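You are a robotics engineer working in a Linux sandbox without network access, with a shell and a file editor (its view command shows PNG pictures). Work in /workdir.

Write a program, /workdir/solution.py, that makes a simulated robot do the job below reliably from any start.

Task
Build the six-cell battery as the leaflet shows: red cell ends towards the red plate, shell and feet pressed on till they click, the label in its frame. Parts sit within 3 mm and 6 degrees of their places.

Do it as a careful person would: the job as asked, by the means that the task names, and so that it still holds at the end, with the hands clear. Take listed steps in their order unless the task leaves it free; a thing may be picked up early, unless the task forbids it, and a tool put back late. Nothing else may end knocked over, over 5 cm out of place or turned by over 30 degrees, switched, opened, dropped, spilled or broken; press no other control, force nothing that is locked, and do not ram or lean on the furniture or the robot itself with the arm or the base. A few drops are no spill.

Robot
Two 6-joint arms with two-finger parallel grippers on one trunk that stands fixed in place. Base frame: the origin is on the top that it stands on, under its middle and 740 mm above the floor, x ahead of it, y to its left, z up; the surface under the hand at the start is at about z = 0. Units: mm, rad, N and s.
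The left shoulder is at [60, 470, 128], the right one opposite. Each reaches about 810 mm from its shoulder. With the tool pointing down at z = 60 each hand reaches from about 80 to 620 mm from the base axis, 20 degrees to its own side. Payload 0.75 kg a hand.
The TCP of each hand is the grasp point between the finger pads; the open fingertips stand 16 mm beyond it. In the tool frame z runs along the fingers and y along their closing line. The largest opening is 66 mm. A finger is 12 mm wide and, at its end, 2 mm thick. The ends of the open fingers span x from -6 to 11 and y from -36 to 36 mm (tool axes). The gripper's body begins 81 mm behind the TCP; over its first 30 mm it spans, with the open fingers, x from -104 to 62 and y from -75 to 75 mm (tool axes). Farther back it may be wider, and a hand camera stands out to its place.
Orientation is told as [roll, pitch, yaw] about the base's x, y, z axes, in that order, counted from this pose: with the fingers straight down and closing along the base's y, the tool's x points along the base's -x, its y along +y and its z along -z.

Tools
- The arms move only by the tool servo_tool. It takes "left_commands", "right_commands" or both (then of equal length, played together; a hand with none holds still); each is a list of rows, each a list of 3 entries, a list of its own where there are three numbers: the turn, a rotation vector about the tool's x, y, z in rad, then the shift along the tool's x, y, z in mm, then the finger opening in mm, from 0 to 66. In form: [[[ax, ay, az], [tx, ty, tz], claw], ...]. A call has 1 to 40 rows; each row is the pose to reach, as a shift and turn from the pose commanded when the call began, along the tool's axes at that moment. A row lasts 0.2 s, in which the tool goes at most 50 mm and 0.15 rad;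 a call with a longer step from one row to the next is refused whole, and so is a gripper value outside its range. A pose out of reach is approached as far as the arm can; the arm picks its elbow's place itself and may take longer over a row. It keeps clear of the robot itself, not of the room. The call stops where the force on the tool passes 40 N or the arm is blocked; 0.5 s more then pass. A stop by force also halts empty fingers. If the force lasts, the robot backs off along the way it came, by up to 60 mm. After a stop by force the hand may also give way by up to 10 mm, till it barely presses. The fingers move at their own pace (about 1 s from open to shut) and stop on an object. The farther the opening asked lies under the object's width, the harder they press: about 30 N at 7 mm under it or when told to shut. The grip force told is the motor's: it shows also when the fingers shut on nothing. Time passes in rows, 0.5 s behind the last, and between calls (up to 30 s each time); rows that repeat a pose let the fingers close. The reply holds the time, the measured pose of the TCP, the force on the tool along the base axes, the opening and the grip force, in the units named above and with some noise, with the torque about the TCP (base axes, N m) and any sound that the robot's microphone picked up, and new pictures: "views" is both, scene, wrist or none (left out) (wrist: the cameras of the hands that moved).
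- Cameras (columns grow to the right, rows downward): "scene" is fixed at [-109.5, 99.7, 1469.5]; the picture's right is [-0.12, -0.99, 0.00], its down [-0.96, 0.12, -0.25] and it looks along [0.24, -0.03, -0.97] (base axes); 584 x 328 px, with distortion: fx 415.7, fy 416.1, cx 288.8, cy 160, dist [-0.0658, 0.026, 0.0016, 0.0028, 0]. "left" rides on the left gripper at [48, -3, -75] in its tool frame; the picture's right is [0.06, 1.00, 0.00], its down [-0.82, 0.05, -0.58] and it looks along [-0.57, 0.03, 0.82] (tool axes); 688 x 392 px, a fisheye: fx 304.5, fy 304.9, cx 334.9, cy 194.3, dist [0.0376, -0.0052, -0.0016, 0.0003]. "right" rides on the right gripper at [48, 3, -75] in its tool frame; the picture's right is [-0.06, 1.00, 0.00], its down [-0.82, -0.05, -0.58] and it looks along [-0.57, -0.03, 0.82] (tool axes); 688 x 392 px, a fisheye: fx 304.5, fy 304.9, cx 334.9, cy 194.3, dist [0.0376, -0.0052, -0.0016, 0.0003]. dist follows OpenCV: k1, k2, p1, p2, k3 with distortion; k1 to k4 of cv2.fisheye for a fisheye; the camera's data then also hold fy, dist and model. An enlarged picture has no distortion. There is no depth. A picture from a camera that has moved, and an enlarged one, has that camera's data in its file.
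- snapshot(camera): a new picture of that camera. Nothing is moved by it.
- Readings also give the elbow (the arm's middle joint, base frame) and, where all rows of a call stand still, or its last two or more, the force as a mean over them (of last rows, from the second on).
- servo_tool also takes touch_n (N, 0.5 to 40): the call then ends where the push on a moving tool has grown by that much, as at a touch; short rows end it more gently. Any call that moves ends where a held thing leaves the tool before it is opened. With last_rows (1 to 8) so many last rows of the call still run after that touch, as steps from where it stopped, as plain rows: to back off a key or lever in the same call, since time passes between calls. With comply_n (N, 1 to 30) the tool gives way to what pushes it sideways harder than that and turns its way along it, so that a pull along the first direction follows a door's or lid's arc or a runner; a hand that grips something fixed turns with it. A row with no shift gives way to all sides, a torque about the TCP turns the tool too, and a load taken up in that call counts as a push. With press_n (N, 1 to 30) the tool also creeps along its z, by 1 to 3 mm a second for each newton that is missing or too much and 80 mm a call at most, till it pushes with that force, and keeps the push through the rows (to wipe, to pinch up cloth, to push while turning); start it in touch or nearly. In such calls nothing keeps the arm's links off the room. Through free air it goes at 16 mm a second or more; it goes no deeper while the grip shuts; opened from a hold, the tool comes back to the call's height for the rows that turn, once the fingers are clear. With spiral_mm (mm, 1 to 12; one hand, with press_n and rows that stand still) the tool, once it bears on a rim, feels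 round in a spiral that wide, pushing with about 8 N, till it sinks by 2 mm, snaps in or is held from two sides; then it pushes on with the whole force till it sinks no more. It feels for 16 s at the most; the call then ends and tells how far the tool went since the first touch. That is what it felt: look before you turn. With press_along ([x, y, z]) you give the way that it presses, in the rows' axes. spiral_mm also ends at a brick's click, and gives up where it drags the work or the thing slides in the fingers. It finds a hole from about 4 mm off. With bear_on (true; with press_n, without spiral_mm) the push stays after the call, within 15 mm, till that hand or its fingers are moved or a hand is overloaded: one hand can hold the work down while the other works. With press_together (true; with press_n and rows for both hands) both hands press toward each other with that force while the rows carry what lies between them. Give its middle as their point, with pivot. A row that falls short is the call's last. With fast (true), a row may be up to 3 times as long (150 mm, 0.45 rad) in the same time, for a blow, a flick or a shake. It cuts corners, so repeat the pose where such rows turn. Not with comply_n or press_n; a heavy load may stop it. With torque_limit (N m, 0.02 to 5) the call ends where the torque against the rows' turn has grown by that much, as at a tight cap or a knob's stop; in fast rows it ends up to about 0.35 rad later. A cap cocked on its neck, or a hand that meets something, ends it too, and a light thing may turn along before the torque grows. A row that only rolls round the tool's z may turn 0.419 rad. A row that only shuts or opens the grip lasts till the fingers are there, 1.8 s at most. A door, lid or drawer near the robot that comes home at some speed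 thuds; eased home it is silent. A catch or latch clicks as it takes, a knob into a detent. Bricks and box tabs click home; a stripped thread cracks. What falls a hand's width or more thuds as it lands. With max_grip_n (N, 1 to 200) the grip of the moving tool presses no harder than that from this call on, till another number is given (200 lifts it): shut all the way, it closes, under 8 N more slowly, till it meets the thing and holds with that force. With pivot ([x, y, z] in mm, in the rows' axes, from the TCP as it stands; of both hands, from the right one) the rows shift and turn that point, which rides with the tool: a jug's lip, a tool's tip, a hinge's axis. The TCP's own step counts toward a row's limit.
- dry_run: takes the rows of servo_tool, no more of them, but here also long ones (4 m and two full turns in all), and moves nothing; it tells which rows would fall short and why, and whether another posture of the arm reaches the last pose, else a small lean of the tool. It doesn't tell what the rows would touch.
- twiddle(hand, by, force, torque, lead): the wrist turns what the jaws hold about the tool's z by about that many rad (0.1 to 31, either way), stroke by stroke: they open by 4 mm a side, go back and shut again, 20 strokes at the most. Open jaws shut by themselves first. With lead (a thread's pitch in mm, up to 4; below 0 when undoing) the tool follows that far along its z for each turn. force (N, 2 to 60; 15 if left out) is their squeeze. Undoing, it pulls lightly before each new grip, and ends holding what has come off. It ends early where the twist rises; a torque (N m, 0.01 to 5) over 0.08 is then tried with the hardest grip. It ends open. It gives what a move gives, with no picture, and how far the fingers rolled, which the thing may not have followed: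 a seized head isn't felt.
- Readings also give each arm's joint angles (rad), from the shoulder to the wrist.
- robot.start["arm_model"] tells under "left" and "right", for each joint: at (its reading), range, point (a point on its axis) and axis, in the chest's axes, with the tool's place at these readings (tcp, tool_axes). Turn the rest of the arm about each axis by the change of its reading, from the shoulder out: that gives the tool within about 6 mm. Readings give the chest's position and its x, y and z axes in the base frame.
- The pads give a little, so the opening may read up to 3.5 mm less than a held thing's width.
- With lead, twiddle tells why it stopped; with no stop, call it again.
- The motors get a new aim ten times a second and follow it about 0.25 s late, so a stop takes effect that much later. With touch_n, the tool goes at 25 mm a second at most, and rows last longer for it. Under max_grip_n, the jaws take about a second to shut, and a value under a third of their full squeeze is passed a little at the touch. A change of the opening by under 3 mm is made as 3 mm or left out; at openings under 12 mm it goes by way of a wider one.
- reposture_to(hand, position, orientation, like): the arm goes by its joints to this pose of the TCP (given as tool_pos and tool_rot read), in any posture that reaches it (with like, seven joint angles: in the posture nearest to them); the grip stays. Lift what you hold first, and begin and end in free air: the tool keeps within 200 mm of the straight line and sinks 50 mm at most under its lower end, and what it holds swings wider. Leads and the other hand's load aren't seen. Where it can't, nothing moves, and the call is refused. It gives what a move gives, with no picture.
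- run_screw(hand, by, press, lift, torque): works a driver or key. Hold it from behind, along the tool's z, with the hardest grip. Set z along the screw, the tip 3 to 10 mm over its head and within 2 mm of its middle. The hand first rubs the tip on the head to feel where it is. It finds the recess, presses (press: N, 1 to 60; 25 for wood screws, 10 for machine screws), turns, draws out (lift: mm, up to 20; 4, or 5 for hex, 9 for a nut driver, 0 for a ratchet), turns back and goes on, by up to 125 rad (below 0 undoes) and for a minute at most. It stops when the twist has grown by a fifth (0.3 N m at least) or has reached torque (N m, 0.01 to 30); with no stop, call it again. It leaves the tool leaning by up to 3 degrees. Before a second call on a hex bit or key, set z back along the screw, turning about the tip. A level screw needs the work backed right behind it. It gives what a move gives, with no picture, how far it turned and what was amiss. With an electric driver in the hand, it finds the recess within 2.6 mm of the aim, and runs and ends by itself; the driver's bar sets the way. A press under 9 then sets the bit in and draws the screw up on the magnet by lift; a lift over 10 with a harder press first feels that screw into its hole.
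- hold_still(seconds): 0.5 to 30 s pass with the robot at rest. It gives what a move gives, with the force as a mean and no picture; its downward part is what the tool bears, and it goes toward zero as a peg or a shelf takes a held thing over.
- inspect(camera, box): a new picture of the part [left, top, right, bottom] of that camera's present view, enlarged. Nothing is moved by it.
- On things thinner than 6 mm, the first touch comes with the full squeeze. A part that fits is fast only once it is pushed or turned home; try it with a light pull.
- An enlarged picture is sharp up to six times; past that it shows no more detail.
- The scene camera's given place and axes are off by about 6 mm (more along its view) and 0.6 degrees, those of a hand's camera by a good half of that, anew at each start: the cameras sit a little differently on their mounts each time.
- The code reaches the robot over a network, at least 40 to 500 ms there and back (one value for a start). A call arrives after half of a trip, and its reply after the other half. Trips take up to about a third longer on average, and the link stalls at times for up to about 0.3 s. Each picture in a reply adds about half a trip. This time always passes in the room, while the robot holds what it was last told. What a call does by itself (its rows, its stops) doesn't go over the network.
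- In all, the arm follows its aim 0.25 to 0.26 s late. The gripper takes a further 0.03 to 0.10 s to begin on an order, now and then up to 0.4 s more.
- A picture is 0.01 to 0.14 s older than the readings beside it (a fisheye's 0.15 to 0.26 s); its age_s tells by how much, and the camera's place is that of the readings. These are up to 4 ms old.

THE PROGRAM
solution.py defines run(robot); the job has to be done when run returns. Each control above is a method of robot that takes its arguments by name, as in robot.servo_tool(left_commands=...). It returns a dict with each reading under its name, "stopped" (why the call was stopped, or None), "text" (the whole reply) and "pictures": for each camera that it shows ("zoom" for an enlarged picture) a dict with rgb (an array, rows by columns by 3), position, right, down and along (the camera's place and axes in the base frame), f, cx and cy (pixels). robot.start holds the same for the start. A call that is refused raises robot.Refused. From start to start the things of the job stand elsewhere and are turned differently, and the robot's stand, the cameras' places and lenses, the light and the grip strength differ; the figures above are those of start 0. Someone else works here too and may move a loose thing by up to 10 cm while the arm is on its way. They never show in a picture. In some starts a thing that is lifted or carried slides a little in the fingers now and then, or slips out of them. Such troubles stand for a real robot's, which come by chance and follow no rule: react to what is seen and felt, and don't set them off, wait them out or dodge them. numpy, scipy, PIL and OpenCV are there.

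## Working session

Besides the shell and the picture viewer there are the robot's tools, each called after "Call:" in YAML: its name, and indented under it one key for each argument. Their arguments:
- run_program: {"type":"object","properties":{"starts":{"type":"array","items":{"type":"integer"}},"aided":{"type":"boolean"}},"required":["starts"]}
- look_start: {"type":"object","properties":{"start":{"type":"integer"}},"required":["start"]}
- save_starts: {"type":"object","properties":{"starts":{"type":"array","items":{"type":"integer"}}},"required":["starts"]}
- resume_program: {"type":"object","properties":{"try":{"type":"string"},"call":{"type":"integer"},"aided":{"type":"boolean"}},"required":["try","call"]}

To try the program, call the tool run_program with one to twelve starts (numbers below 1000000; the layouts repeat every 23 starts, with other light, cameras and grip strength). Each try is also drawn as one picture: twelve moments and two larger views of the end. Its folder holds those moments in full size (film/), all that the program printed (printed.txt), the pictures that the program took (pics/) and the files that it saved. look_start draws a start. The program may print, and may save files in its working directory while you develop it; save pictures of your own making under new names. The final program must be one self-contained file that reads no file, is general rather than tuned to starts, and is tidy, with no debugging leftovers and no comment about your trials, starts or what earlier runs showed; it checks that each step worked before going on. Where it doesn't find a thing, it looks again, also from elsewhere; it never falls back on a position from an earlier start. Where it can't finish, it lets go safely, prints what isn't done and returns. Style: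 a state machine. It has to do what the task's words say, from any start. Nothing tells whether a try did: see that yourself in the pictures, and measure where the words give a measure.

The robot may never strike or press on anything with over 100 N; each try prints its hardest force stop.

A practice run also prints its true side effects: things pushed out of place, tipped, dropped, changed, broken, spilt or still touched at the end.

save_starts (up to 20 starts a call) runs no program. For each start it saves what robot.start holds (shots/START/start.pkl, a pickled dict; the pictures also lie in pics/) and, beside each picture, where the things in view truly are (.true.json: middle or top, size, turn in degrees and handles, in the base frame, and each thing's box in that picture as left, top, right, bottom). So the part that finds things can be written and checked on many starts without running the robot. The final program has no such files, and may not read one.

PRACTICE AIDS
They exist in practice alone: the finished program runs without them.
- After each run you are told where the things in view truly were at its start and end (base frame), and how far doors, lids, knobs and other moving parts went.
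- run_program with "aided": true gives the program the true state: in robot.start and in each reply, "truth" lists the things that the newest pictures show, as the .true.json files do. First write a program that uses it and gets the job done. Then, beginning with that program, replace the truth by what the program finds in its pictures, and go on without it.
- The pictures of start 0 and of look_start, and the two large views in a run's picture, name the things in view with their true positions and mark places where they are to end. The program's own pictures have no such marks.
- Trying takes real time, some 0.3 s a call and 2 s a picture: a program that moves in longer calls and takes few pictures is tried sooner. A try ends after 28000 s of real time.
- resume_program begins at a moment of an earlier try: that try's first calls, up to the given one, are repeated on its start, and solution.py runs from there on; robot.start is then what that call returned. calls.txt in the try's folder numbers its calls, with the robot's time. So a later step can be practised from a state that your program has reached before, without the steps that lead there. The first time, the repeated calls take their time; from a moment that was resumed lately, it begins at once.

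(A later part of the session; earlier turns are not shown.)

Call:
run_program:
  starts: [44,45,47,50,62,40]
  aided: true

```text
start 44: the program ran to its end; ended at 2549 s after 1345 calls; force stops 0; side effects: none; picture: runs/037_start44/film.png
truly, at the start (base frame, mm): round cell middle [106.0, 154.0, 9.0], turned -6.0 degrees; round cell middle [402.0, 369.0, 9.0], turned 145.0 degrees; round cell middle [87.0, -59.0, 9.0], turned 21.0 degrees; round cell middle [474.0, 199.0, 9.0], turned 81.0 degrees; round cell middle [284.0, 221.0, 15.0], turned 24.0 degrees; round cell middle [151.0, 257.0, 9.0], turned 119.0 degrees; black contact plate middle [390.0, 137.0, 15.0], turned -91.0 degrees; white contact plate middle [391.0, 237.0, 15.0], turned -91.0 degrees; white contact plate middle [389.0, 87.0, 15.0], turned -91.0 degrees; red contact plate middle [391.0, 187.0, 15.0], turned -91.0 degrees; green protection board middle [575.0, -209.0, 9.0], turned -167.0 degrees; rating label middle [391.0, -90.0, 75.0], turned -96.0 degrees; upper shell middle [393.0, -308.0, 16.0], turned 78.0 degrees; rubber foot middle [125.0, -278.0, 4.0], turned 25.0 degrees; rubber foot middle [267.0, -449.0, 10.0], turned 20.0 degrees; label feeder middle [429.0, -95.0, 38.0], turned -96.0 degrees
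truly, at the end (base frame, mm): round cell middle [282.0, -170.0, 19.0], turned -89.0 degrees; round cell middle [172.0, -28.0, 9.0], turned -90.0 degrees; round cell middle [87.0, -59.0, 9.0], turned 21.0 degrees; round cell middle [260.0, -170.0, 19.0], turned -90.0 degrees; round cell middle [282.0, -99.0, 19.0], turned -90.0 degrees; round cell middle [260.0, -98.0, 19.0], turned -90.0 degrees; black contact plate middle [271.0, 6.0, 19.0], turned -90.0 degrees; white contact plate middle [271.0, -64.0, 19.0], turned 89.0 degrees; white contact plate middle [271.0, -135.0, 19.0], turned 91.0 degrees; red contact plate middle [271.0, -205.0, 19.0], turned 90.0 degrees; green protection board middle [296.0, -70.0, 19.0], turned -90.0 degrees; yellow connector middle [298.0, -170.0, 19.0], turned -90.0 degrees; rating label middle [391.0, -90.0, 75.0], turned -96.0 degrees; upper shell middle [393.0, -308.0, 16.0], turned 78.0 degrees; rubber foot middle [125.0, -278.0, 4.0], turned 25.0 degrees; rubber foot middle [267.0, -449.0, 10.0], turned 20.0 degrees
Trouble: stopped in row 3 (left hand): the held thing left the tool; the commanded pose is now the measured one
Trouble: stopped in row 3 (left hand): the held thing left the tool; the commanded pose is now the measured one
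Trouble: the fingers missed the cell
Trouble: the cell is not seen in the hand
Trouble: the cell does not go between its plates
Trouble: the cell does not go between its plates
Trouble: the cell does not go between its plates
Trouble: the cell does not go between its plates
Trouble: the cell does not go between its plates
Trouble: the cell does not go between its plates
Trouble: the cell does not go between its plates
Trouble: the cell does not go between its plates
Not done: the cell of step 4
Not done: the cell of step 4
Not done: the cell of step 4
Not done: the upper shell of step 5
Not done: the foot of step 6
Not done: the foot of step 6
Not done: the label of step 7
calls 1345 t 2548.7 cpu 156

start 45: the program ran to its end; ended at 1226 s after 584 calls; force stops 0; side effects: none; picture: runs/037_start45/film.png
truly, at the start (base frame, mm): round cell middle [143.0, 13.0, 9.0], turned 65.0 degrees; round cell middle [157.0, -69.0, 9.0], turned 152.0 degrees; round cell middle [461.0, 309.0, 9.0], turned -88.0 degrees; round cell middle [248.0, 361.0, 12.0], turned 42.0 degrees; round cell middle [415.0, -3.0, 9.0], turned -56.0 degrees; round cell middle [55.0, 102.0, 9.0], turned -9.0 degrees; black contact plate middle [384.0, 199.0, 15.0], turned -88.0 degrees; white contact plate middle [381.0, 299.0, 15.0], turned -88.0 degrees; white contact plate middle [385.0, 149.0, 15.0], turned -88.0 degrees; red contact plate middle [382.0, 249.0, 15.0], turned -88.0 degrees; green protection board middle [146.0, -179.0, 9.0], turned -170.0 degrees; yellow connector middle [328.0, -301.0, 15.0], turned -97.0 degrees; rating label middle [418.0, -111.0, 75.0], turned -90.0 degrees; upper shell middle [548.0, -361.0, 14.0], turned -138.0 degrees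; rubber foot middle [128.0, -320.0, 4.0], turned -65.0 degrees; rubber foot middle [339.0, -148.0, 4.0], turned -57.0 degrees
truly, at the end (base frame, mm): round cell middle [143.0, 13.0, 9.0], turned 65.0 degrees; round cell middle [157.0, -69.0, 9.0], turned 152.0 degrees; round cell middle [461.0, 309.0, 9.0], turned -88.0 degrees; round cell middle [248.0, 361.0, 12.0], turned 42.0 degrees; round cell middle [415.0, -3.0, 9.0], turned -56.0 degrees; round cell middle [55.0, 102.0, 9.0], turned -9.0 degrees; black contact plate middle [271.0, 5.0, 19.0], turned -90.0 degrees; white contact plate middle [271.0, -65.0, 19.0], turned 90.0 degrees; white contact plate middle [270.0, -135.0, 19.0], turned 90.0 degrees; red contact plate middle [270.0, -206.0, 19.0], turned 90.0 degrees; green protection board middle [297.0, -70.0, 19.0], turned -90.0 degrees; yellow connector middle [297.0, -170.0, 19.0], turned -90.0 degrees; rating label middle [418.0, -111.0, 75.0], turned -90.0 degrees; upper shell middle [548.0, -361.0, 14.0], turned -138.0 degrees; rubber foot middle [128.0, -320.0, 4.0], turned -65.0 degrees; rubber foot middle [339.0, -148.0, 4.0], turned -57.0 degrees
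Not done: the cell of step 4
Not done: the cell of step 4
Not done: the cell of step 4
Not done: the cell of step 4
Not done: the cell of step 4
Not done: the cell of step 4
Not done: the upper shell of step 5
Not done: the foot of step 6
Not done: the foot of step 6
Not done: the label of step 7
calls 584 t 1225.8 cpu 93

start 47: the program ran to its end; ended at 401 s after 184 calls; force stops 0; side effects: none; picture: runs/037_start47/film.png
truly, at the start (base frame, mm): round cell middle [172.0, 233.0, 13.0], turned -17.0 degrees; round cell middle [332.0, 72.0, 15.0], turned -22.0 degrees; round cell middle [374.0, 398.0, 9.0], turned 14.0 degrees; round cell middle [114.0, -134.0, 9.0], turned 109.0 degrees; round cell middle [240.0, 370.0, 9.0], turned -80.0 degrees; round cell middle [13.0, 117.0, 9.0], turned 143.0 degrees; black contact plate middle [377.0, 165.0, 15.0], turned -90.0 degrees; white contact plate middle [377.0, 265.0, 15.0], turned -90.0 degrees; white contact plate middle [377.0, 115.0, 15.0], turned -90.0 degrees; red contact plate middle [377.0, 215.0, 15.0], turned -90.0 degrees; green protection board middle [285.0, -573.0, 15.0], turned -88.0 degrees; yellow connector middle [235.0, -453.0, 12.0], turned -29.0 degrees; rating label middle [357.0, -39.0, 75.0], turned -90.0 degrees; upper shell middle [550.0, -291.0, 10.0], turned -56.0 degrees; rubber foot middle [206.0, -103.0, 4.0], turned -110.0 degrees; rubber foot middle [449.0, -148.0, 4.0], turned -127.0 degrees
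truly, at the end (base frame, mm): round cell middle [172.0, 233.0, 13.0], turned -17.0 degrees; round cell middle [332.0, 72.0, 15.0], turned -22.0 degrees; round cell middle [374.0, 398.0, 9.0], turned 14.0 degrees; round cell middle [114.0, -134.0, 9.0], turned 109.0 degrees; round cell middle [240.0, 370.0, 9.0], turned -80.0 degrees; round cell middle [13.0, 117.0, 9.0], turned 143.0 degrees; black contact plate middle [271.0, 5.0, 19.0], turned -90.0 degrees; white contact plate middle [276.0, -65.0, 24.0], turned -89.0 degrees; white contact plate middle [377.0, 115.0, 15.0], turned -90.0 degrees; red contact plate middle [377.0, 214.0, 15.0], turned -90.0 degrees; green protection board middle [285.0, -573.0, 15.0], turned -88.0 degrees; yellow connector middle [235.0, -453.0, 12.0], turned -29.0 degrees; rating label middle [357.0, -39.0, 75.0], turned -90.0 degrees; upper shell middle [550.0, -291.0, 10.0], turned -56.0 degrees; rubber foot middle [206.0, -103.0, 4.0], turned -110.0 degrees; lower shell middle [275.0, -100.0, 15.0], turned -90.0 degrees
Trouble: the left arm has no clear way
Trouble: the left arm has no clear way
Trouble: the left arm has no clear way
Trouble: the left arm has no clear way
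Trouble: the left arm has no clear way
Trouble: the left arm has no clear way
Trouble: the left arm has no clear way
Trouble: the left arm has no clear way
Trouble: the left arm has no clear way
Trouble: the left arm has no clear way
Trouble: the left arm has no clear way
Trouble: the left arm has no clear way
Trouble: the left arm has no clear way
Trouble: the left arm has no clear way
Trouble: the left arm has no clear way
Not done: the white plate of step 2
Not done: the white plate of step 2
Not done: the red plate of step 2
Not done: the board of step 3
Not done: the connector of step 3
Not done: the cell of step 4
Not done: the cell of step 4
Not done: the cell of step 4
Not done: the cell of step 4
Not done: the cell of step 4
Not done: the cell of step 4
Not done: the upper shell of step 5
Not done: the foot of step 6
Not done: the foot of step 6
Not done: the label of step 7
calls 184 t 400.5 cpu 79

start 50: the program ran to its end; ended at 1719 s after 919 calls; force stops 0; side effects: none; picture: runs/037_start50/film.png
truly, at the start (base frame, mm): round cell middle [360.0, 475.0, 9.0], turned 8.0 degrees; round cell middle [437.0, 416.0, 9.0], turned -53.0 degrees; round cell middle [264.0, 416.0, 14.0], turned -108.0 degrees; round cell middle [179.0, 172.0, 15.0], turned -177.0 degrees; round cell middle [350.0, 161.0, 14.0], turned 82.0 degrees; round cell middle [114.0, 12.0, 9.0], turned 111.0 degrees; black contact plate middle [369.0, 264.0, 15.0], turned -90.0 degrees; white contact plate middle [370.0, 364.0, 15.0], turned -90.0 degrees; white contact plate middle [369.0, 214.0, 15.0], turned -90.0 degrees; red contact plate middle [369.0, 314.0, 15.0], turned -90.0 degrees; green protection board middle [208.0, -288.0, 9.0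], turned 78.0 degrees; yellow connector middle [338.0, -417.0, 15.0], turned -164.0 degrees; rating label middle [413.0, 6.0, 75.0], turned -97.0 degrees; upper shell middle [471.0, -244.0, 16.0], turned -96.0 degrees; rubber foot middle [405.0, -231.0, 10.0], turned -79.0 degrees; rubber foot middle [138.0, -53.0, 4.0], turned -11.0 degrees
truly, at the end (base frame, mm): round cell middle [281.0, 1.0, 19.0], turned -90.0 degrees; round cell middle [259.0, -69.0, 19.0], turned -90.0 degrees; round cell middle [281.0, -70.0, 19.0], turned -90.0 degrees; green protection board middle [296.0, 31.0, 19.0], turned 90.0 degrees; rating label middle [274.0, 1.0, 32.0], turned 180.0 degrees; upper shell middle [275.0, 0.0, 26.0], turned -90.0 degrees; rubber foot middle [275.0, -90.0, 36.0], turned -65.0 degrees; rubber foot middle [275.0, 90.0, 36.0], turned 15.0 degrees; parts board middle [297.0, 290.0, 7.0], turned -91.0 degrees; parts board middle [417.0, -307.0, 6.0], turned -97.0 degrees; leaflet middle [584.0, 300.0, 133.0], turned -90.0 degrees; lower shell middle [275.0, 0.0, 15.0], turned -90.0 degrees
The battery is built
calls 919 t 1718.5 cpu 96

start 62: the program ran to its end; ended at 1893 s after 927 calls; force stops 0; side effects: none; picture: runs/037_start62/film.png
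truly, at the start (base frame, mm): round cell middle [54.0, 181.0, 9.0], turned 58.0 degrees; round cell middle [179.0, 217.0, 9.0], turned 139.0 degrees; round cell middle [401.0, 569.0, 9.0], turned 158.0 degrees; round cell middle [32.0, 258.0, 9.0], turned 150.0 degrees; round cell middle [410.0, 161.0, 9.0], turned 72.0 degrees; round cell middle [394.0, 200.0, 9.0], turned -164.0 degrees; black contact plate middle [377.0, 365.0, 15.0], turned -90.0 degrees; white contact plate middle [377.0, 465.0, 15.0], turned -90.0 degrees; white contact plate middle [377.0, 315.0, 15.0], turned -90.0 degrees; red contact plate middle [377.0, 415.0, 15.0], turned -90.0 degrees; green protection board middle [221.0, -203.0, 13.0], turned 8.0 degrees; yellow connector middle [376.0, -38.0, 12.0], turned 86.0 degrees; rating label middle [467.0, 58.0, 75.0], turned -96.0 degrees; upper shell middle [513.0, -208.0, 15.0], turned -152.0 degrees; rubber foot middle [316.0, -145.0, 10.0], turned 160.0 degrees; rubber foot middle [122.0, -177.0, 4.0], turned 114.0 degrees
truly, at the end (base frame, mm): round cell middle [259.0, 31.0, 19.0], turned -90.0 degrees; round cell middle [258.0, 101.0, 19.0], turned -90.0 degrees; round cell middle [281.0, 31.0, 19.0], turned -89.0 degrees; round cell middle [281.0, 101.0, 19.0], turned -90.0 degrees; green protection board middle [296.0, 131.0, 19.0], turned -90.0 degrees; yellow connector middle [297.0, 31.0, 19.0], turned 90.0 degrees; rating label middle [274.0, 101.0, 32.0], turned 180.0 degrees; upper shell middle [274.0, 101.0, 26.0], turned -90.0 degrees; rubber foot middle [274.0, 191.0, 36.0], turned 87.0 degrees; rubber foot middle [274.0, 11.0, 36.0], turned 115.0 degrees; parts board middle [305.0, 391.0, 7.0], turned -90.0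 degrees; parts board middle [364.0, -192.0, 6.0], turned -88.0 degrees; leaflet middle [583.0, 396.0, 133.0], turned -90.0 degrees; lower shell middle [274.0, 101.0, 15.0], turned -90.0 degrees
Trouble: stopped in row 5 (left hand): the held thing left the tool; the commanded pose is now the measured one
The battery is built
calls 927 t 1893.2 cpu 96

start 40: the program ran to its end; ended at 787 s after 413 calls; force stops 0; side effects: none; picture: runs/037_start40/film.png
truly, at the start (base frame, mm): round cell middle [186.0, -93.0, 9.0], turned 71.0 degrees; round cell middle [366.0, 410.0, 15.0], turned 163.0 degrees; round cell middle [373.0, 70.0, 9.0], turned -115.0 degrees; round cell middle [443.0, 285.0, 9.0], turned -63.0 degrees; round cell middle [104.0, 159.0, 9.0], turned -125.0 degrees; round cell middle [226.0, 416.0, 15.0], turned 1.0 degrees; black contact plate middle [369.0, 276.0, 15.0], turned -90.0 degrees; white contact plate middle [370.0, 376.0, 15.0], turned -90.0 degrees; white contact plate middle [369.0, 226.0, 15.0], turned -90.0 degrees; red contact plate middle [370.0, 326.0, 15.0], turned -90.0 degrees; green protection board middle [515.0, -177.0, 9.0], turned 5.0 degrees; yellow connector middle [541.0, -106.0, 9.0], turned 19.0 degrees; rating label middle [364.0, -59.0, 75.0], turned -79.0 degrees; upper shell middle [404.0, -358.0, 15.0], turned 93.0 degrees; rubber foot middle [253.0, -219.0, 10.0], turned -73.0 degrees; rubber foot middle [84.0, -254.0, 4.0], turned 72.0 degrees
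truly, at the end (base frame, mm): round cell middle [186.0, -93.0, 9.0], turned 71.0 degrees; round cell middle [366.0, 409.0, 15.0], turned 163.0 degrees; round cell middle [373.0, 70.0, 9.0], turned -115.0 degrees; round cell middle [443.0, 285.0, 9.0], turned -63.0 degrees; round cell middle [104.0, 159.0, 9.0], turned -125.0 degrees; round cell middle [226.0, 415.0, 15.0], turned 1.0 degrees; black contact plate middle [270.0, 105.0, 19.0], turned -90.0 degrees; white contact plate middle [270.0, 35.0, 19.0], turned -90.0 degrees; white contact plate middle [270.0, -36.0, 19.0], turned -90.0 degrees; red contact plate middle [270.0, -106.0, 19.0], turned -90.0 degrees; green protection board middle [296.0, 30.0, 19.0], turned 90.0 degrees; yellow connector middle [523.0, -112.0, 9.0], turned 11.0 degrees; rating label middle [364.0, -59.0, 75.0], turned -79.0 degrees; upper shell middle [404.0, -358.0, 15.0], turned 93.0 degrees; rubber foot middle [253.0, -219.0, 10.0], turned -73.0 degrees; rubber foot middle [84.0, -254.0, 4.0], turned 72.0 degrees
se is out of reach of the right arm
Trouble: a pose is out of reach of the right arm
Trouble: a pose is out of reach of the right arm
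Trouble: a pose is out of reach of the right arm
Trouble: a pose is out of reach of the right arm
Trouble: a pose is out of reach of the right arm
Trouble: a pose is out of reach of the right arm
Trouble: a pose is out of reach of the right arm
Trouble: a pose is out of reach of the right arm
Trouble: a pose is out of reach of the right arm
Trouble: a pose is out of reach of the right arm
Trouble: a pose is out of reach of the right arm
Trouble: a pose is out of reach of the right arm
Trouble: a pose is out of reach of the right arm
Trouble: a pose is out of reach of the right arm
Trouble: a pose is out of reach of the right arm
Trouble: a pose is out of reach of the right arm
Trouble: a pose is out of reach of the right arm
Trouble: a pose is out of reach of the right arm
Trouble: a pose is out of reach of the right arm
Trouble: a pose is out of reach of the right arm
Trouble: a pose is out of reach of the right arm
Trouble: a pose is out of reach of the right arm
Trouble: a pose is out of reach of the right arm
Trouble: a pose is out of reach of the right arm
Trouble: a pose is out of reach of the right arm
Trouble: a pose is out of reach of the right arm
Trouble: a pose is out of reach of the right arm
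Trouble: a pose is out of reach of the right arm
Trouble: a pose is out of reach of the right arm
Trouble: a pose is out of reach of the right arm
Trouble: a pose is out of reach of the right arm
Trouble: a pose is out of reach of the right arm
Trouble: a pose is out of reach of the right arm
Trouble: a pose is out of reach of the right arm
Trouble: a pose is out of reach of the right arm
Trouble: a pose is out of reach of the right arm
Trouble: a pose is out of reach of the right arm
Trouble: a pose is out of reach of the right arm
Trouble: a pose is out of reach of the right arm
Trouble: a pose is out of reach of the right arm
Trouble: a pose is out of reach of the right arm
Trouble: a pose is out of reach of the right arm
Trouble: a pose is out of reach of the right arm
Not done: the connector of step 3
Not done: the cell of step 4
Not done: the cell of step 4
Not done: the cell of step 4
Not done: the cell of step 4
Not done: the cell of step 4
Not done: the cell of step 4
Not done: the upper shell of step 5
Not done: the foot of step 6
Not done: the foot of step 6
Not done: the label of step 7
calls 413 t 787.0 cpu 61
```

```bash
cd /workdir; python3 dev/rep.py 037 2>&1 | cut -c1-210 | awk '{k=$0; sub(/^ *[0-9]+ #[0-9]+ /,"",k)} c[k]++<2'
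```

```text
== 037_start40 #411 t781 cpu61 finish connector [70. 22
   {'search': 1, 'relay': 1, 'recover': 57} ['[269.2 -0.4 0. ] -90.08 views [15, 13] fingers [2, 2] med 0.17 rms 0.29']
   141 #335 fetch connector [70. 22.2] 'the fingers missed the connector') <- fetch take
   144 #354 recover connector [70. 22.2] 'a pose is out of reach of the right arm') <- recover get_clear back_off move line
   147 #355 recover connector [70. 22.2] 'a pose is out of reach of the right arm') <- recover get_clear back_off move line
   low: 
   label: [] lays 0
== 037_start44 #1335 t2529 cpu154 relay cell [0. -15.]
   {'search': 2, 'relay': 11, 'recover': 12} ['[271.8 -103.9 0. ] -90.2 views [12, 15] fingers [2, 2] med 0.18 rms 0.34']
   251 #537 press cell [0. 7.] 'stopped in row 3 (left hand): the held thing left the tool; the commanded pose is now the measured
   282 #595 press cell [0. -15.] 'stopped in row 3 (left hand): the held thing left the tool; the commanded pose is now the measured
   298 #608 fetch cell [0. -15.] 'the fingers missed the cell') <- fetch take
   313 #652 insert cell [0. -15.] 'the cell is not seen in the hand') <- insert tuck_in measure_load
   340 #684 insert cell [0. -15.] 'the cell does not go between its plates') <- insert tuck_in
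   retries 3 #684 insert cell [0. -15.]
   373 #749 insert cell [0. -15.] 'the cell does not go between its plates') <- insert tuck_in
   retries 3 #749 insert cell [0. -15.]
   retries 3 #835 insert cell [0. -15.]
   retries 3 #916 insert cell [0. -15.]
   retries 3 #1003 insert cell [0. -15.]
   retries 3 #1085 insert cell [0. -15.]
   retries 3 #1168 insert cell [0. -15.]
   retries 3 #1250 insert cell [0. -15.]
   low: locate cell 0.06, measure_load cell -0.59
   label: [] lays 0
   off: ['board-30 [-1.2  0.   0. ] yaw 0 tilt 13', 'cell0 [0. 2. 0.] yaw 0 tilt 34', 'cell unseen', 'cell unseen', 'upper shell unseen', 'foot unseen', 'foot unseen', 'label unseen']
== 037_start45 #583 t1221 cpu92 finish cell [70. 7.]
   {'search': 16, 'relay': 2} ['[270.2 -96.6 0. ] -90.17 views [13, 15] fingers [2, 2] med 0.18 rms 0.40']
   low: locate cell -0.27
   off: ['cell unseen', 'cell unseen', 'cell unseen', 'cell unseen', 'cell unseen', 'cell unseen', 'upper shell unseen', 'foot unseen', 'foot unseen', 'label unseen']
== 037_start47 #184 t400 cpu77 finish white plate [-35.
   {'search': 1, 'recover': 14} ['[276.7 -101.5 0. ] -90.22 views [7, 15] fingers [2, 2] med 0.15 rms 0.25']
   retries 2 #150 insert white plate [-35. -4.]
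   54 #178 check white plate [-35. -4.] 'the left arm has no clear way') <- check side_view travel
   59 #182 fetch white plate [-35. -4.] 'the left arm has no clear way') <- fetch side_view travel
   64 #184 fetch white plate [-35. -4.] 'the left arm has no clear way') <- fetch use park travel
   68 #184 fetch white plate [-35. -4.] 'the left arm has no clear way') <- fetch use park travel
   low: check black plate -0.13
   off: ['white plate-35 [5. 0. 5.] yaw 1 tilt 16', 'white plate unseen', 'red plate unseen', 'board unseen', 'connector unseen', 'cell unseen', 'cell unseen', 'cell unseen', 'cell unseen', 'cell unseen', 'cell
== 037_start50 #916 t1711 cpu96 finish 
   {'search': 3, 'relay': 1} ['[273. 2.7 0. ] -89.93 views [15, 15] fingers [2, 2] med 0.20 rms 0.45']
   low: locate cell -0.84, fetch upper shell -0.02
   label: ['1.21[0.2 -0.5 0.5 -0. 0.1 -0.2]'] lays 3
   off: []
== 037_start62 #924 t1885 cpu96 finish 
   {'search': 2, 'relay': 1, 'recover': 1} ['[276.7 101.1 0. ] -89.64 views [15, 12] fingers [2, 2] med 0.17 rms 0.33']
   270 #570 insert cell [-70. -15.] 'stopped in row 5 (left hand): the held thing left the tool; the commanded pose is now the measured
   low: 
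   label: ['1.22[-0.1 -0.5 0.5 0. 0.1 -0.5]'] lays 3
   off: []
```

```bash
cd /workdir; echo 45; grep -n -m1 -A34 "fetch cell" runs/037_start45/log.txt | cut -c1-230; echo; echo 47; grep -n -m1 -B22 -A8 '!!' runs/037_start47/log.txt | cut -c1-200; echo; echo 40; grep -n -m1 -B14 -A10 '!!' runs/037_start40/log.txt | cut -c1-200
```

```text
45
181:#419 t795 cpu52 fetch cell [70. 7.]
182-    plan right 1.8 at [409.1 1.4 10.2] hold [0. 0. -3.] lean 0.00 roll 0.20 
183-    fit locate v[82] 0.67 (0.40 0.55) moved [1.9 -0.5 0.4 0. -5.7 -1.8] vs truth [-5.3 2.5 1.6] tilt 0
184-#422 t805 cpu53 search cell [70. 7.]
185-    parts label 1.26 (413 -107), cell 0.98 (49 104), cell 1.12 (137 14), cell 0.87 (154 -62), cell 1.12 (243 363), cell 1.03 (456 311), upper shell 1.18 (543 -356), foot 1.18 (332 -144), foot 1.21 (125 -315), cell 1.16 (409 2)
186-#429 t822 cpu54 fetch cell [70. 7.]
187-    plan right 1.8 at [409.8 2.4 13.7] hold [0. 0. -3.] lean 0.00 roll 0.20 
188-    fit locate v[85] 0.68 (0.42 0.57) moved [0.2 -0.3 -1.7 0. 6.9 -2.2] vs truth [-9.2 8.3 1.3] tilt 0
189-#433 t834 cpu56 search cell [70. 7.]
190-    parts label 1.26 (413 -107), cell 0.98 (49 104), cell 1.12 (137 14), cell 0.87 (154 -62), cell 1.12 (243 363), cell 1.03 (456 311), upper shell 1.18 (543 -356), foot 1.18 (332 -144), foot 1.21 (125 -315), cell 1.14 (409 2)
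191-#440 t850 cpu57 fetch cell [70. 7.]
192-    plan right 1.8 at [409.6 2.6 13.5] hold [0. 0. -3.] lean 0.00 roll 0.20 
193-    fit locate v[88] 0.71 (0.43 0.57) moved [-0.7 -0.2 -1.5 0. 2.8 -0.8] vs truth [-8.8 7.7 1.5] tilt 0
194-#444 t862 cpu58 search cell [70. 7.]
195-    parts label 1.26 (413 -107), cell 0.98 (49 104), cell 1.12 (137 14), cell 0.87 (154 -62), cell 1.12 (243 363), cell 1.03 (456 311), upper shell 1.18 (543 -356), foot 1.18 (332 -144), foot 1.21 (125 -315), cell 1.15 (408 1)
196-#451 t878 cpu59 fetch cell [70. 7.]
197-    plan right 1.8 at [408.8 1.7 12.8] hold [0. 0. -3.] lean 0.00 roll 0.20 
198-    fit locate v[91] 0.68 (0.41 0.56) moved [-0.8 -0.2 -1.5 0. 4.3 -1.5] vs truth [-8.7 7.8 1.5] tilt 0
199-#455 t891 cpu61 search cell [70. 7.]
200-    parts label 1.26 (413 -107), cell 0.98 (49 104), cell 1.12 (137 14), cell 0.87 (154 -62), cell 1.12 (243 363), cell 1.03 (456 311), upper shell 1.18 (543 -356), foot 1.18 (332 -144), foot 1.21 (125 -315), cell 1.14 (409 2)
201-#462 t907 cpu62 fetch cell [70. 7.]
202-    plan right 1.8 at [409.7 2.3 13.2] hold [0. 0. -3.] lean 0.00 roll 0.20 
203-    fit locate v[94] 0.71 (0.44 0.57) moved [-0.5 -0.2 -1.7 0. 4.7 -1.4] vs truth [-9. 8. 1.3] tilt 0
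204-#466 t920 cpu64 search cell [70. 7.]
205-    parts label 1.26 (413 -107), cell 0.98 (49 104), cell 1.12 (137 14), cell 0.87 (154 -62), cell 1.12 (243 363), cell 1.03 (456 311), upper shell 1.18 (543 -356), foot 1.18 (332 -144), foot 1.21 (125 -315), cell 1.16 (408 1)
206-#473 t936 cpu65 fetch cell [70. 7.]
207-    plan right 1.8 at [408.9 1.7 12.8] hold [0. 0. -3.] lean 0.00 roll 0.20 
208-    fit locate v[97] 0.70 (0.42 0.56) moved [-0.8 -0.2 -1.6 0. 4.4 -1.5] vs truth [-8.8 7.6 1.4] tilt 0
209-#477 t948 cpu67 search cell [70. 7.]
210-    parts label 1.26 (413 -107), cell 0.98 (49 104), cell 1.12 (137 14), cell 0.87 (154 -62), cell 1.12 (243 363), cell 1.03 (456 311), upper shell 1.18 (543 -356), foot 1.18 (332 -144), foot 1.21 (125 -315), cell 1.15 (409 2)
211-#484 t964 cpu68 fetch cell [70. 7.]
212-    plan right 1.8 at [409.7 2.7 13.5] hold [0. 0. -3.] lean 0.00 roll 0.20 
213-    fit locate v[100] 0.74 (0.46 0.57) moved [-0.6 -0.3 -1.9 0. 3.5 -1. ] vs truth [-8.7 7.7 1.1] tilt 0
214-#488 t977 cpu70 search cell [70. 7.]
215-    parts label 1.26 (413 -107), cell 0.98 (49 104), cell 1.12 (137 14), cell 0.87 (154 -62), cell 1.12 (243 363), cell 1.03 (456 311), upper shell 1.18 (543 -356), foot 1.18 (332 -144), foot 1.21 (125 -315), cell 1.14 (409 2)

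47
32-    parts label 1.02 (360 -41), red plate 1.00 (381 213), connector 0.92 (234 -454), cell 0.93 (15 114), cell 0.98 (115 -136), cell 1.08 (174 232), cell 1.16 (336 69), cell 1.08 (243 369), cell 1.0
33-#138 t300 cpu31 fetch white plate [-35. -4.]
34-    plan left 0.8 at [382.1 263.4 11.9] hold [-8. 0. 4.1] lean 0.42 roll 0.00 
35-    fit locate v[46] 1.04 (0.60 0.89) moved [1. 0.2 1.9 2. -2.6 0.5] vs truth [4. -0.8 -1.3] tilt 0
36-    plan left 0.8 at [381. 263.2 13.7] hold [-8. 0. 4.1] lean 0.42 roll 0.00 
37-    fit fetch v[46, 47] 0.96 (0.52 0.90) moved [0.5 0.5 1.8 -0.1 -0.8 0.6] each ['0.99', '0.95'] vs truth [3.5 -1.4 0.5] tilt 0
38-    grip l 14 -> 14.2
39-    settle l [-0.7 0.1 -1.4 0.2 0.1 -0.1] #146
40-    settle l [-0.6 -0.6 0.2 -0. -0.1 -0.1] #148
41-    grip l 0 -> 2.8
42-#150 t322 cpu32 insert white plate [-35. -4.]
43-    fit measure_load v[48] 0.76 (0.65 0.23) moved [-0.2 0.1 -0. -0. 0. -0. ]
44-    fit measure_load v[48] 0.83 (0.42 0.96) moved [-3.1 0.2 -2.1 -0. 31.8 0. ]
45-    settle l [-0.2 -0.5 -0.2 -0.1 0.2 -0.3] #157
46-    descend [0.5 -1. 3.2] F [-2. 12.3 9. ] #163
47-    fit measure_load v[49] 0.64 (0.35 0.59) moved [-0.4 0.1 -1.9 0. 0.8 0. ]
48-    fit measure_load v[49] 0.66 (0.43 0.49) moved [2. 0. -3.9 0.1 4.8 0. ]
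49-    settle l [0.4 0.2 -0.2 -0.2 0. 0.1] #168
50-    descend [0.1 -0.6 1.3] F [-3. 8.8 10.4] #176
51-    grip l 13 -> 12.9
52-#178 t375 cpu33 check white plate [-35. -4.]
53-    grip l 20 -> 19.9
54:  !! Trouble('the left arm has no clear way') <- check side_view travel
55-#180 t377 cpu41 recover white plate [-35. -4.]
56-    grip l 27.9 -> 27.9
57-#182 t388 cpu41 fetch white plate [-35. -4.]
58-    plan left 14.4 at [273.3 -67.1 22.2] hold [-8. 0. 4.1] lean 0.42 roll 0.00 
59-  !! Trouble('the left arm has no clear way') <- fetch side_view travel
60-#182 t388 cpu50 recover white plate [-35. -4.]
61-    grip l 35.9 -> 35.9
62-#184 t400 cpu50 fetch white plate [-35. -4.]

40
127-#325 t651 cpu50 press board [-30. 22.2]
128-    grip r 0 -> 0.0
129-    settle r [-0.7 -0.3 0.1 -0.1 -0.1 -0.1] #331
130-    descend [-0.8 -0.2 -1. ] F [0. 0.4 0.5] #334
131-#335 t669 cpu51 fetch connector [70. 22.2]
132-    plan right 4.5 at [533.3 -107.5 11.4] hold [0. 0. 4.7] lean 0.30 roll 0.00 
133-    fit locate v[75] 1.27 (0.78 1.00) moved [2. -0.8 -3.7 0.9 3.1 -0.2] vs truth [-5.3 -1.6 -1.2] tilt 0
134-    plan right 11.1 at [535.7 -107.6 7.8] hold [0. 0. 4.7] lean 0.30 roll 0.13 
135-    fit fetch v[75, 76] 1.09 (0.60 1.00) moved [0.2 0.1 1.7 -0.5 2.8 -0.1] each ['1.00', '1.21'] vs truth [-5.1 -1.4 0.6] tilt 0
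136-    grip r 49.0 -> 49.0
137-    settle r [0.8 0.3 0.9 0.1 -0. 0.3] #348
138-    settle r [-0.4 -0.5 -0.1 0. 0.1 -0.1] #352
139-    grip r 0 -> 0.0
140-    grip r 49.0 -> 49.0
141:  !! Trouble('the fingers missed the connector') <- fetch take
142-#354 t713 cpu52 recover connector [70. 22.2]
143-    grip r 57.0 -> 57.0
144-  !! Trouble('a pose is out of reach of the right arm') <- recover get_clear back_off move line
145-#355 t714 cpu52 recover connector [70. 22.2]
146-    grip r 65.0 -> 65.0
147-  !! Trouble('a pose is out of reach of the right arm') <- recover get_clear back_off move line
148-#356 t715 cpu53 recover connector [70. 22.2]
149-  !! Trouble('a pose is out of reach of the right arm') <- recover get_clear back_off move line
150-#357 t717 cpu53 recover connector [70. 22.2]
151-  !! Trouble('a pose is out of reach of the right arm') <- recover get_clear back_off move line
```

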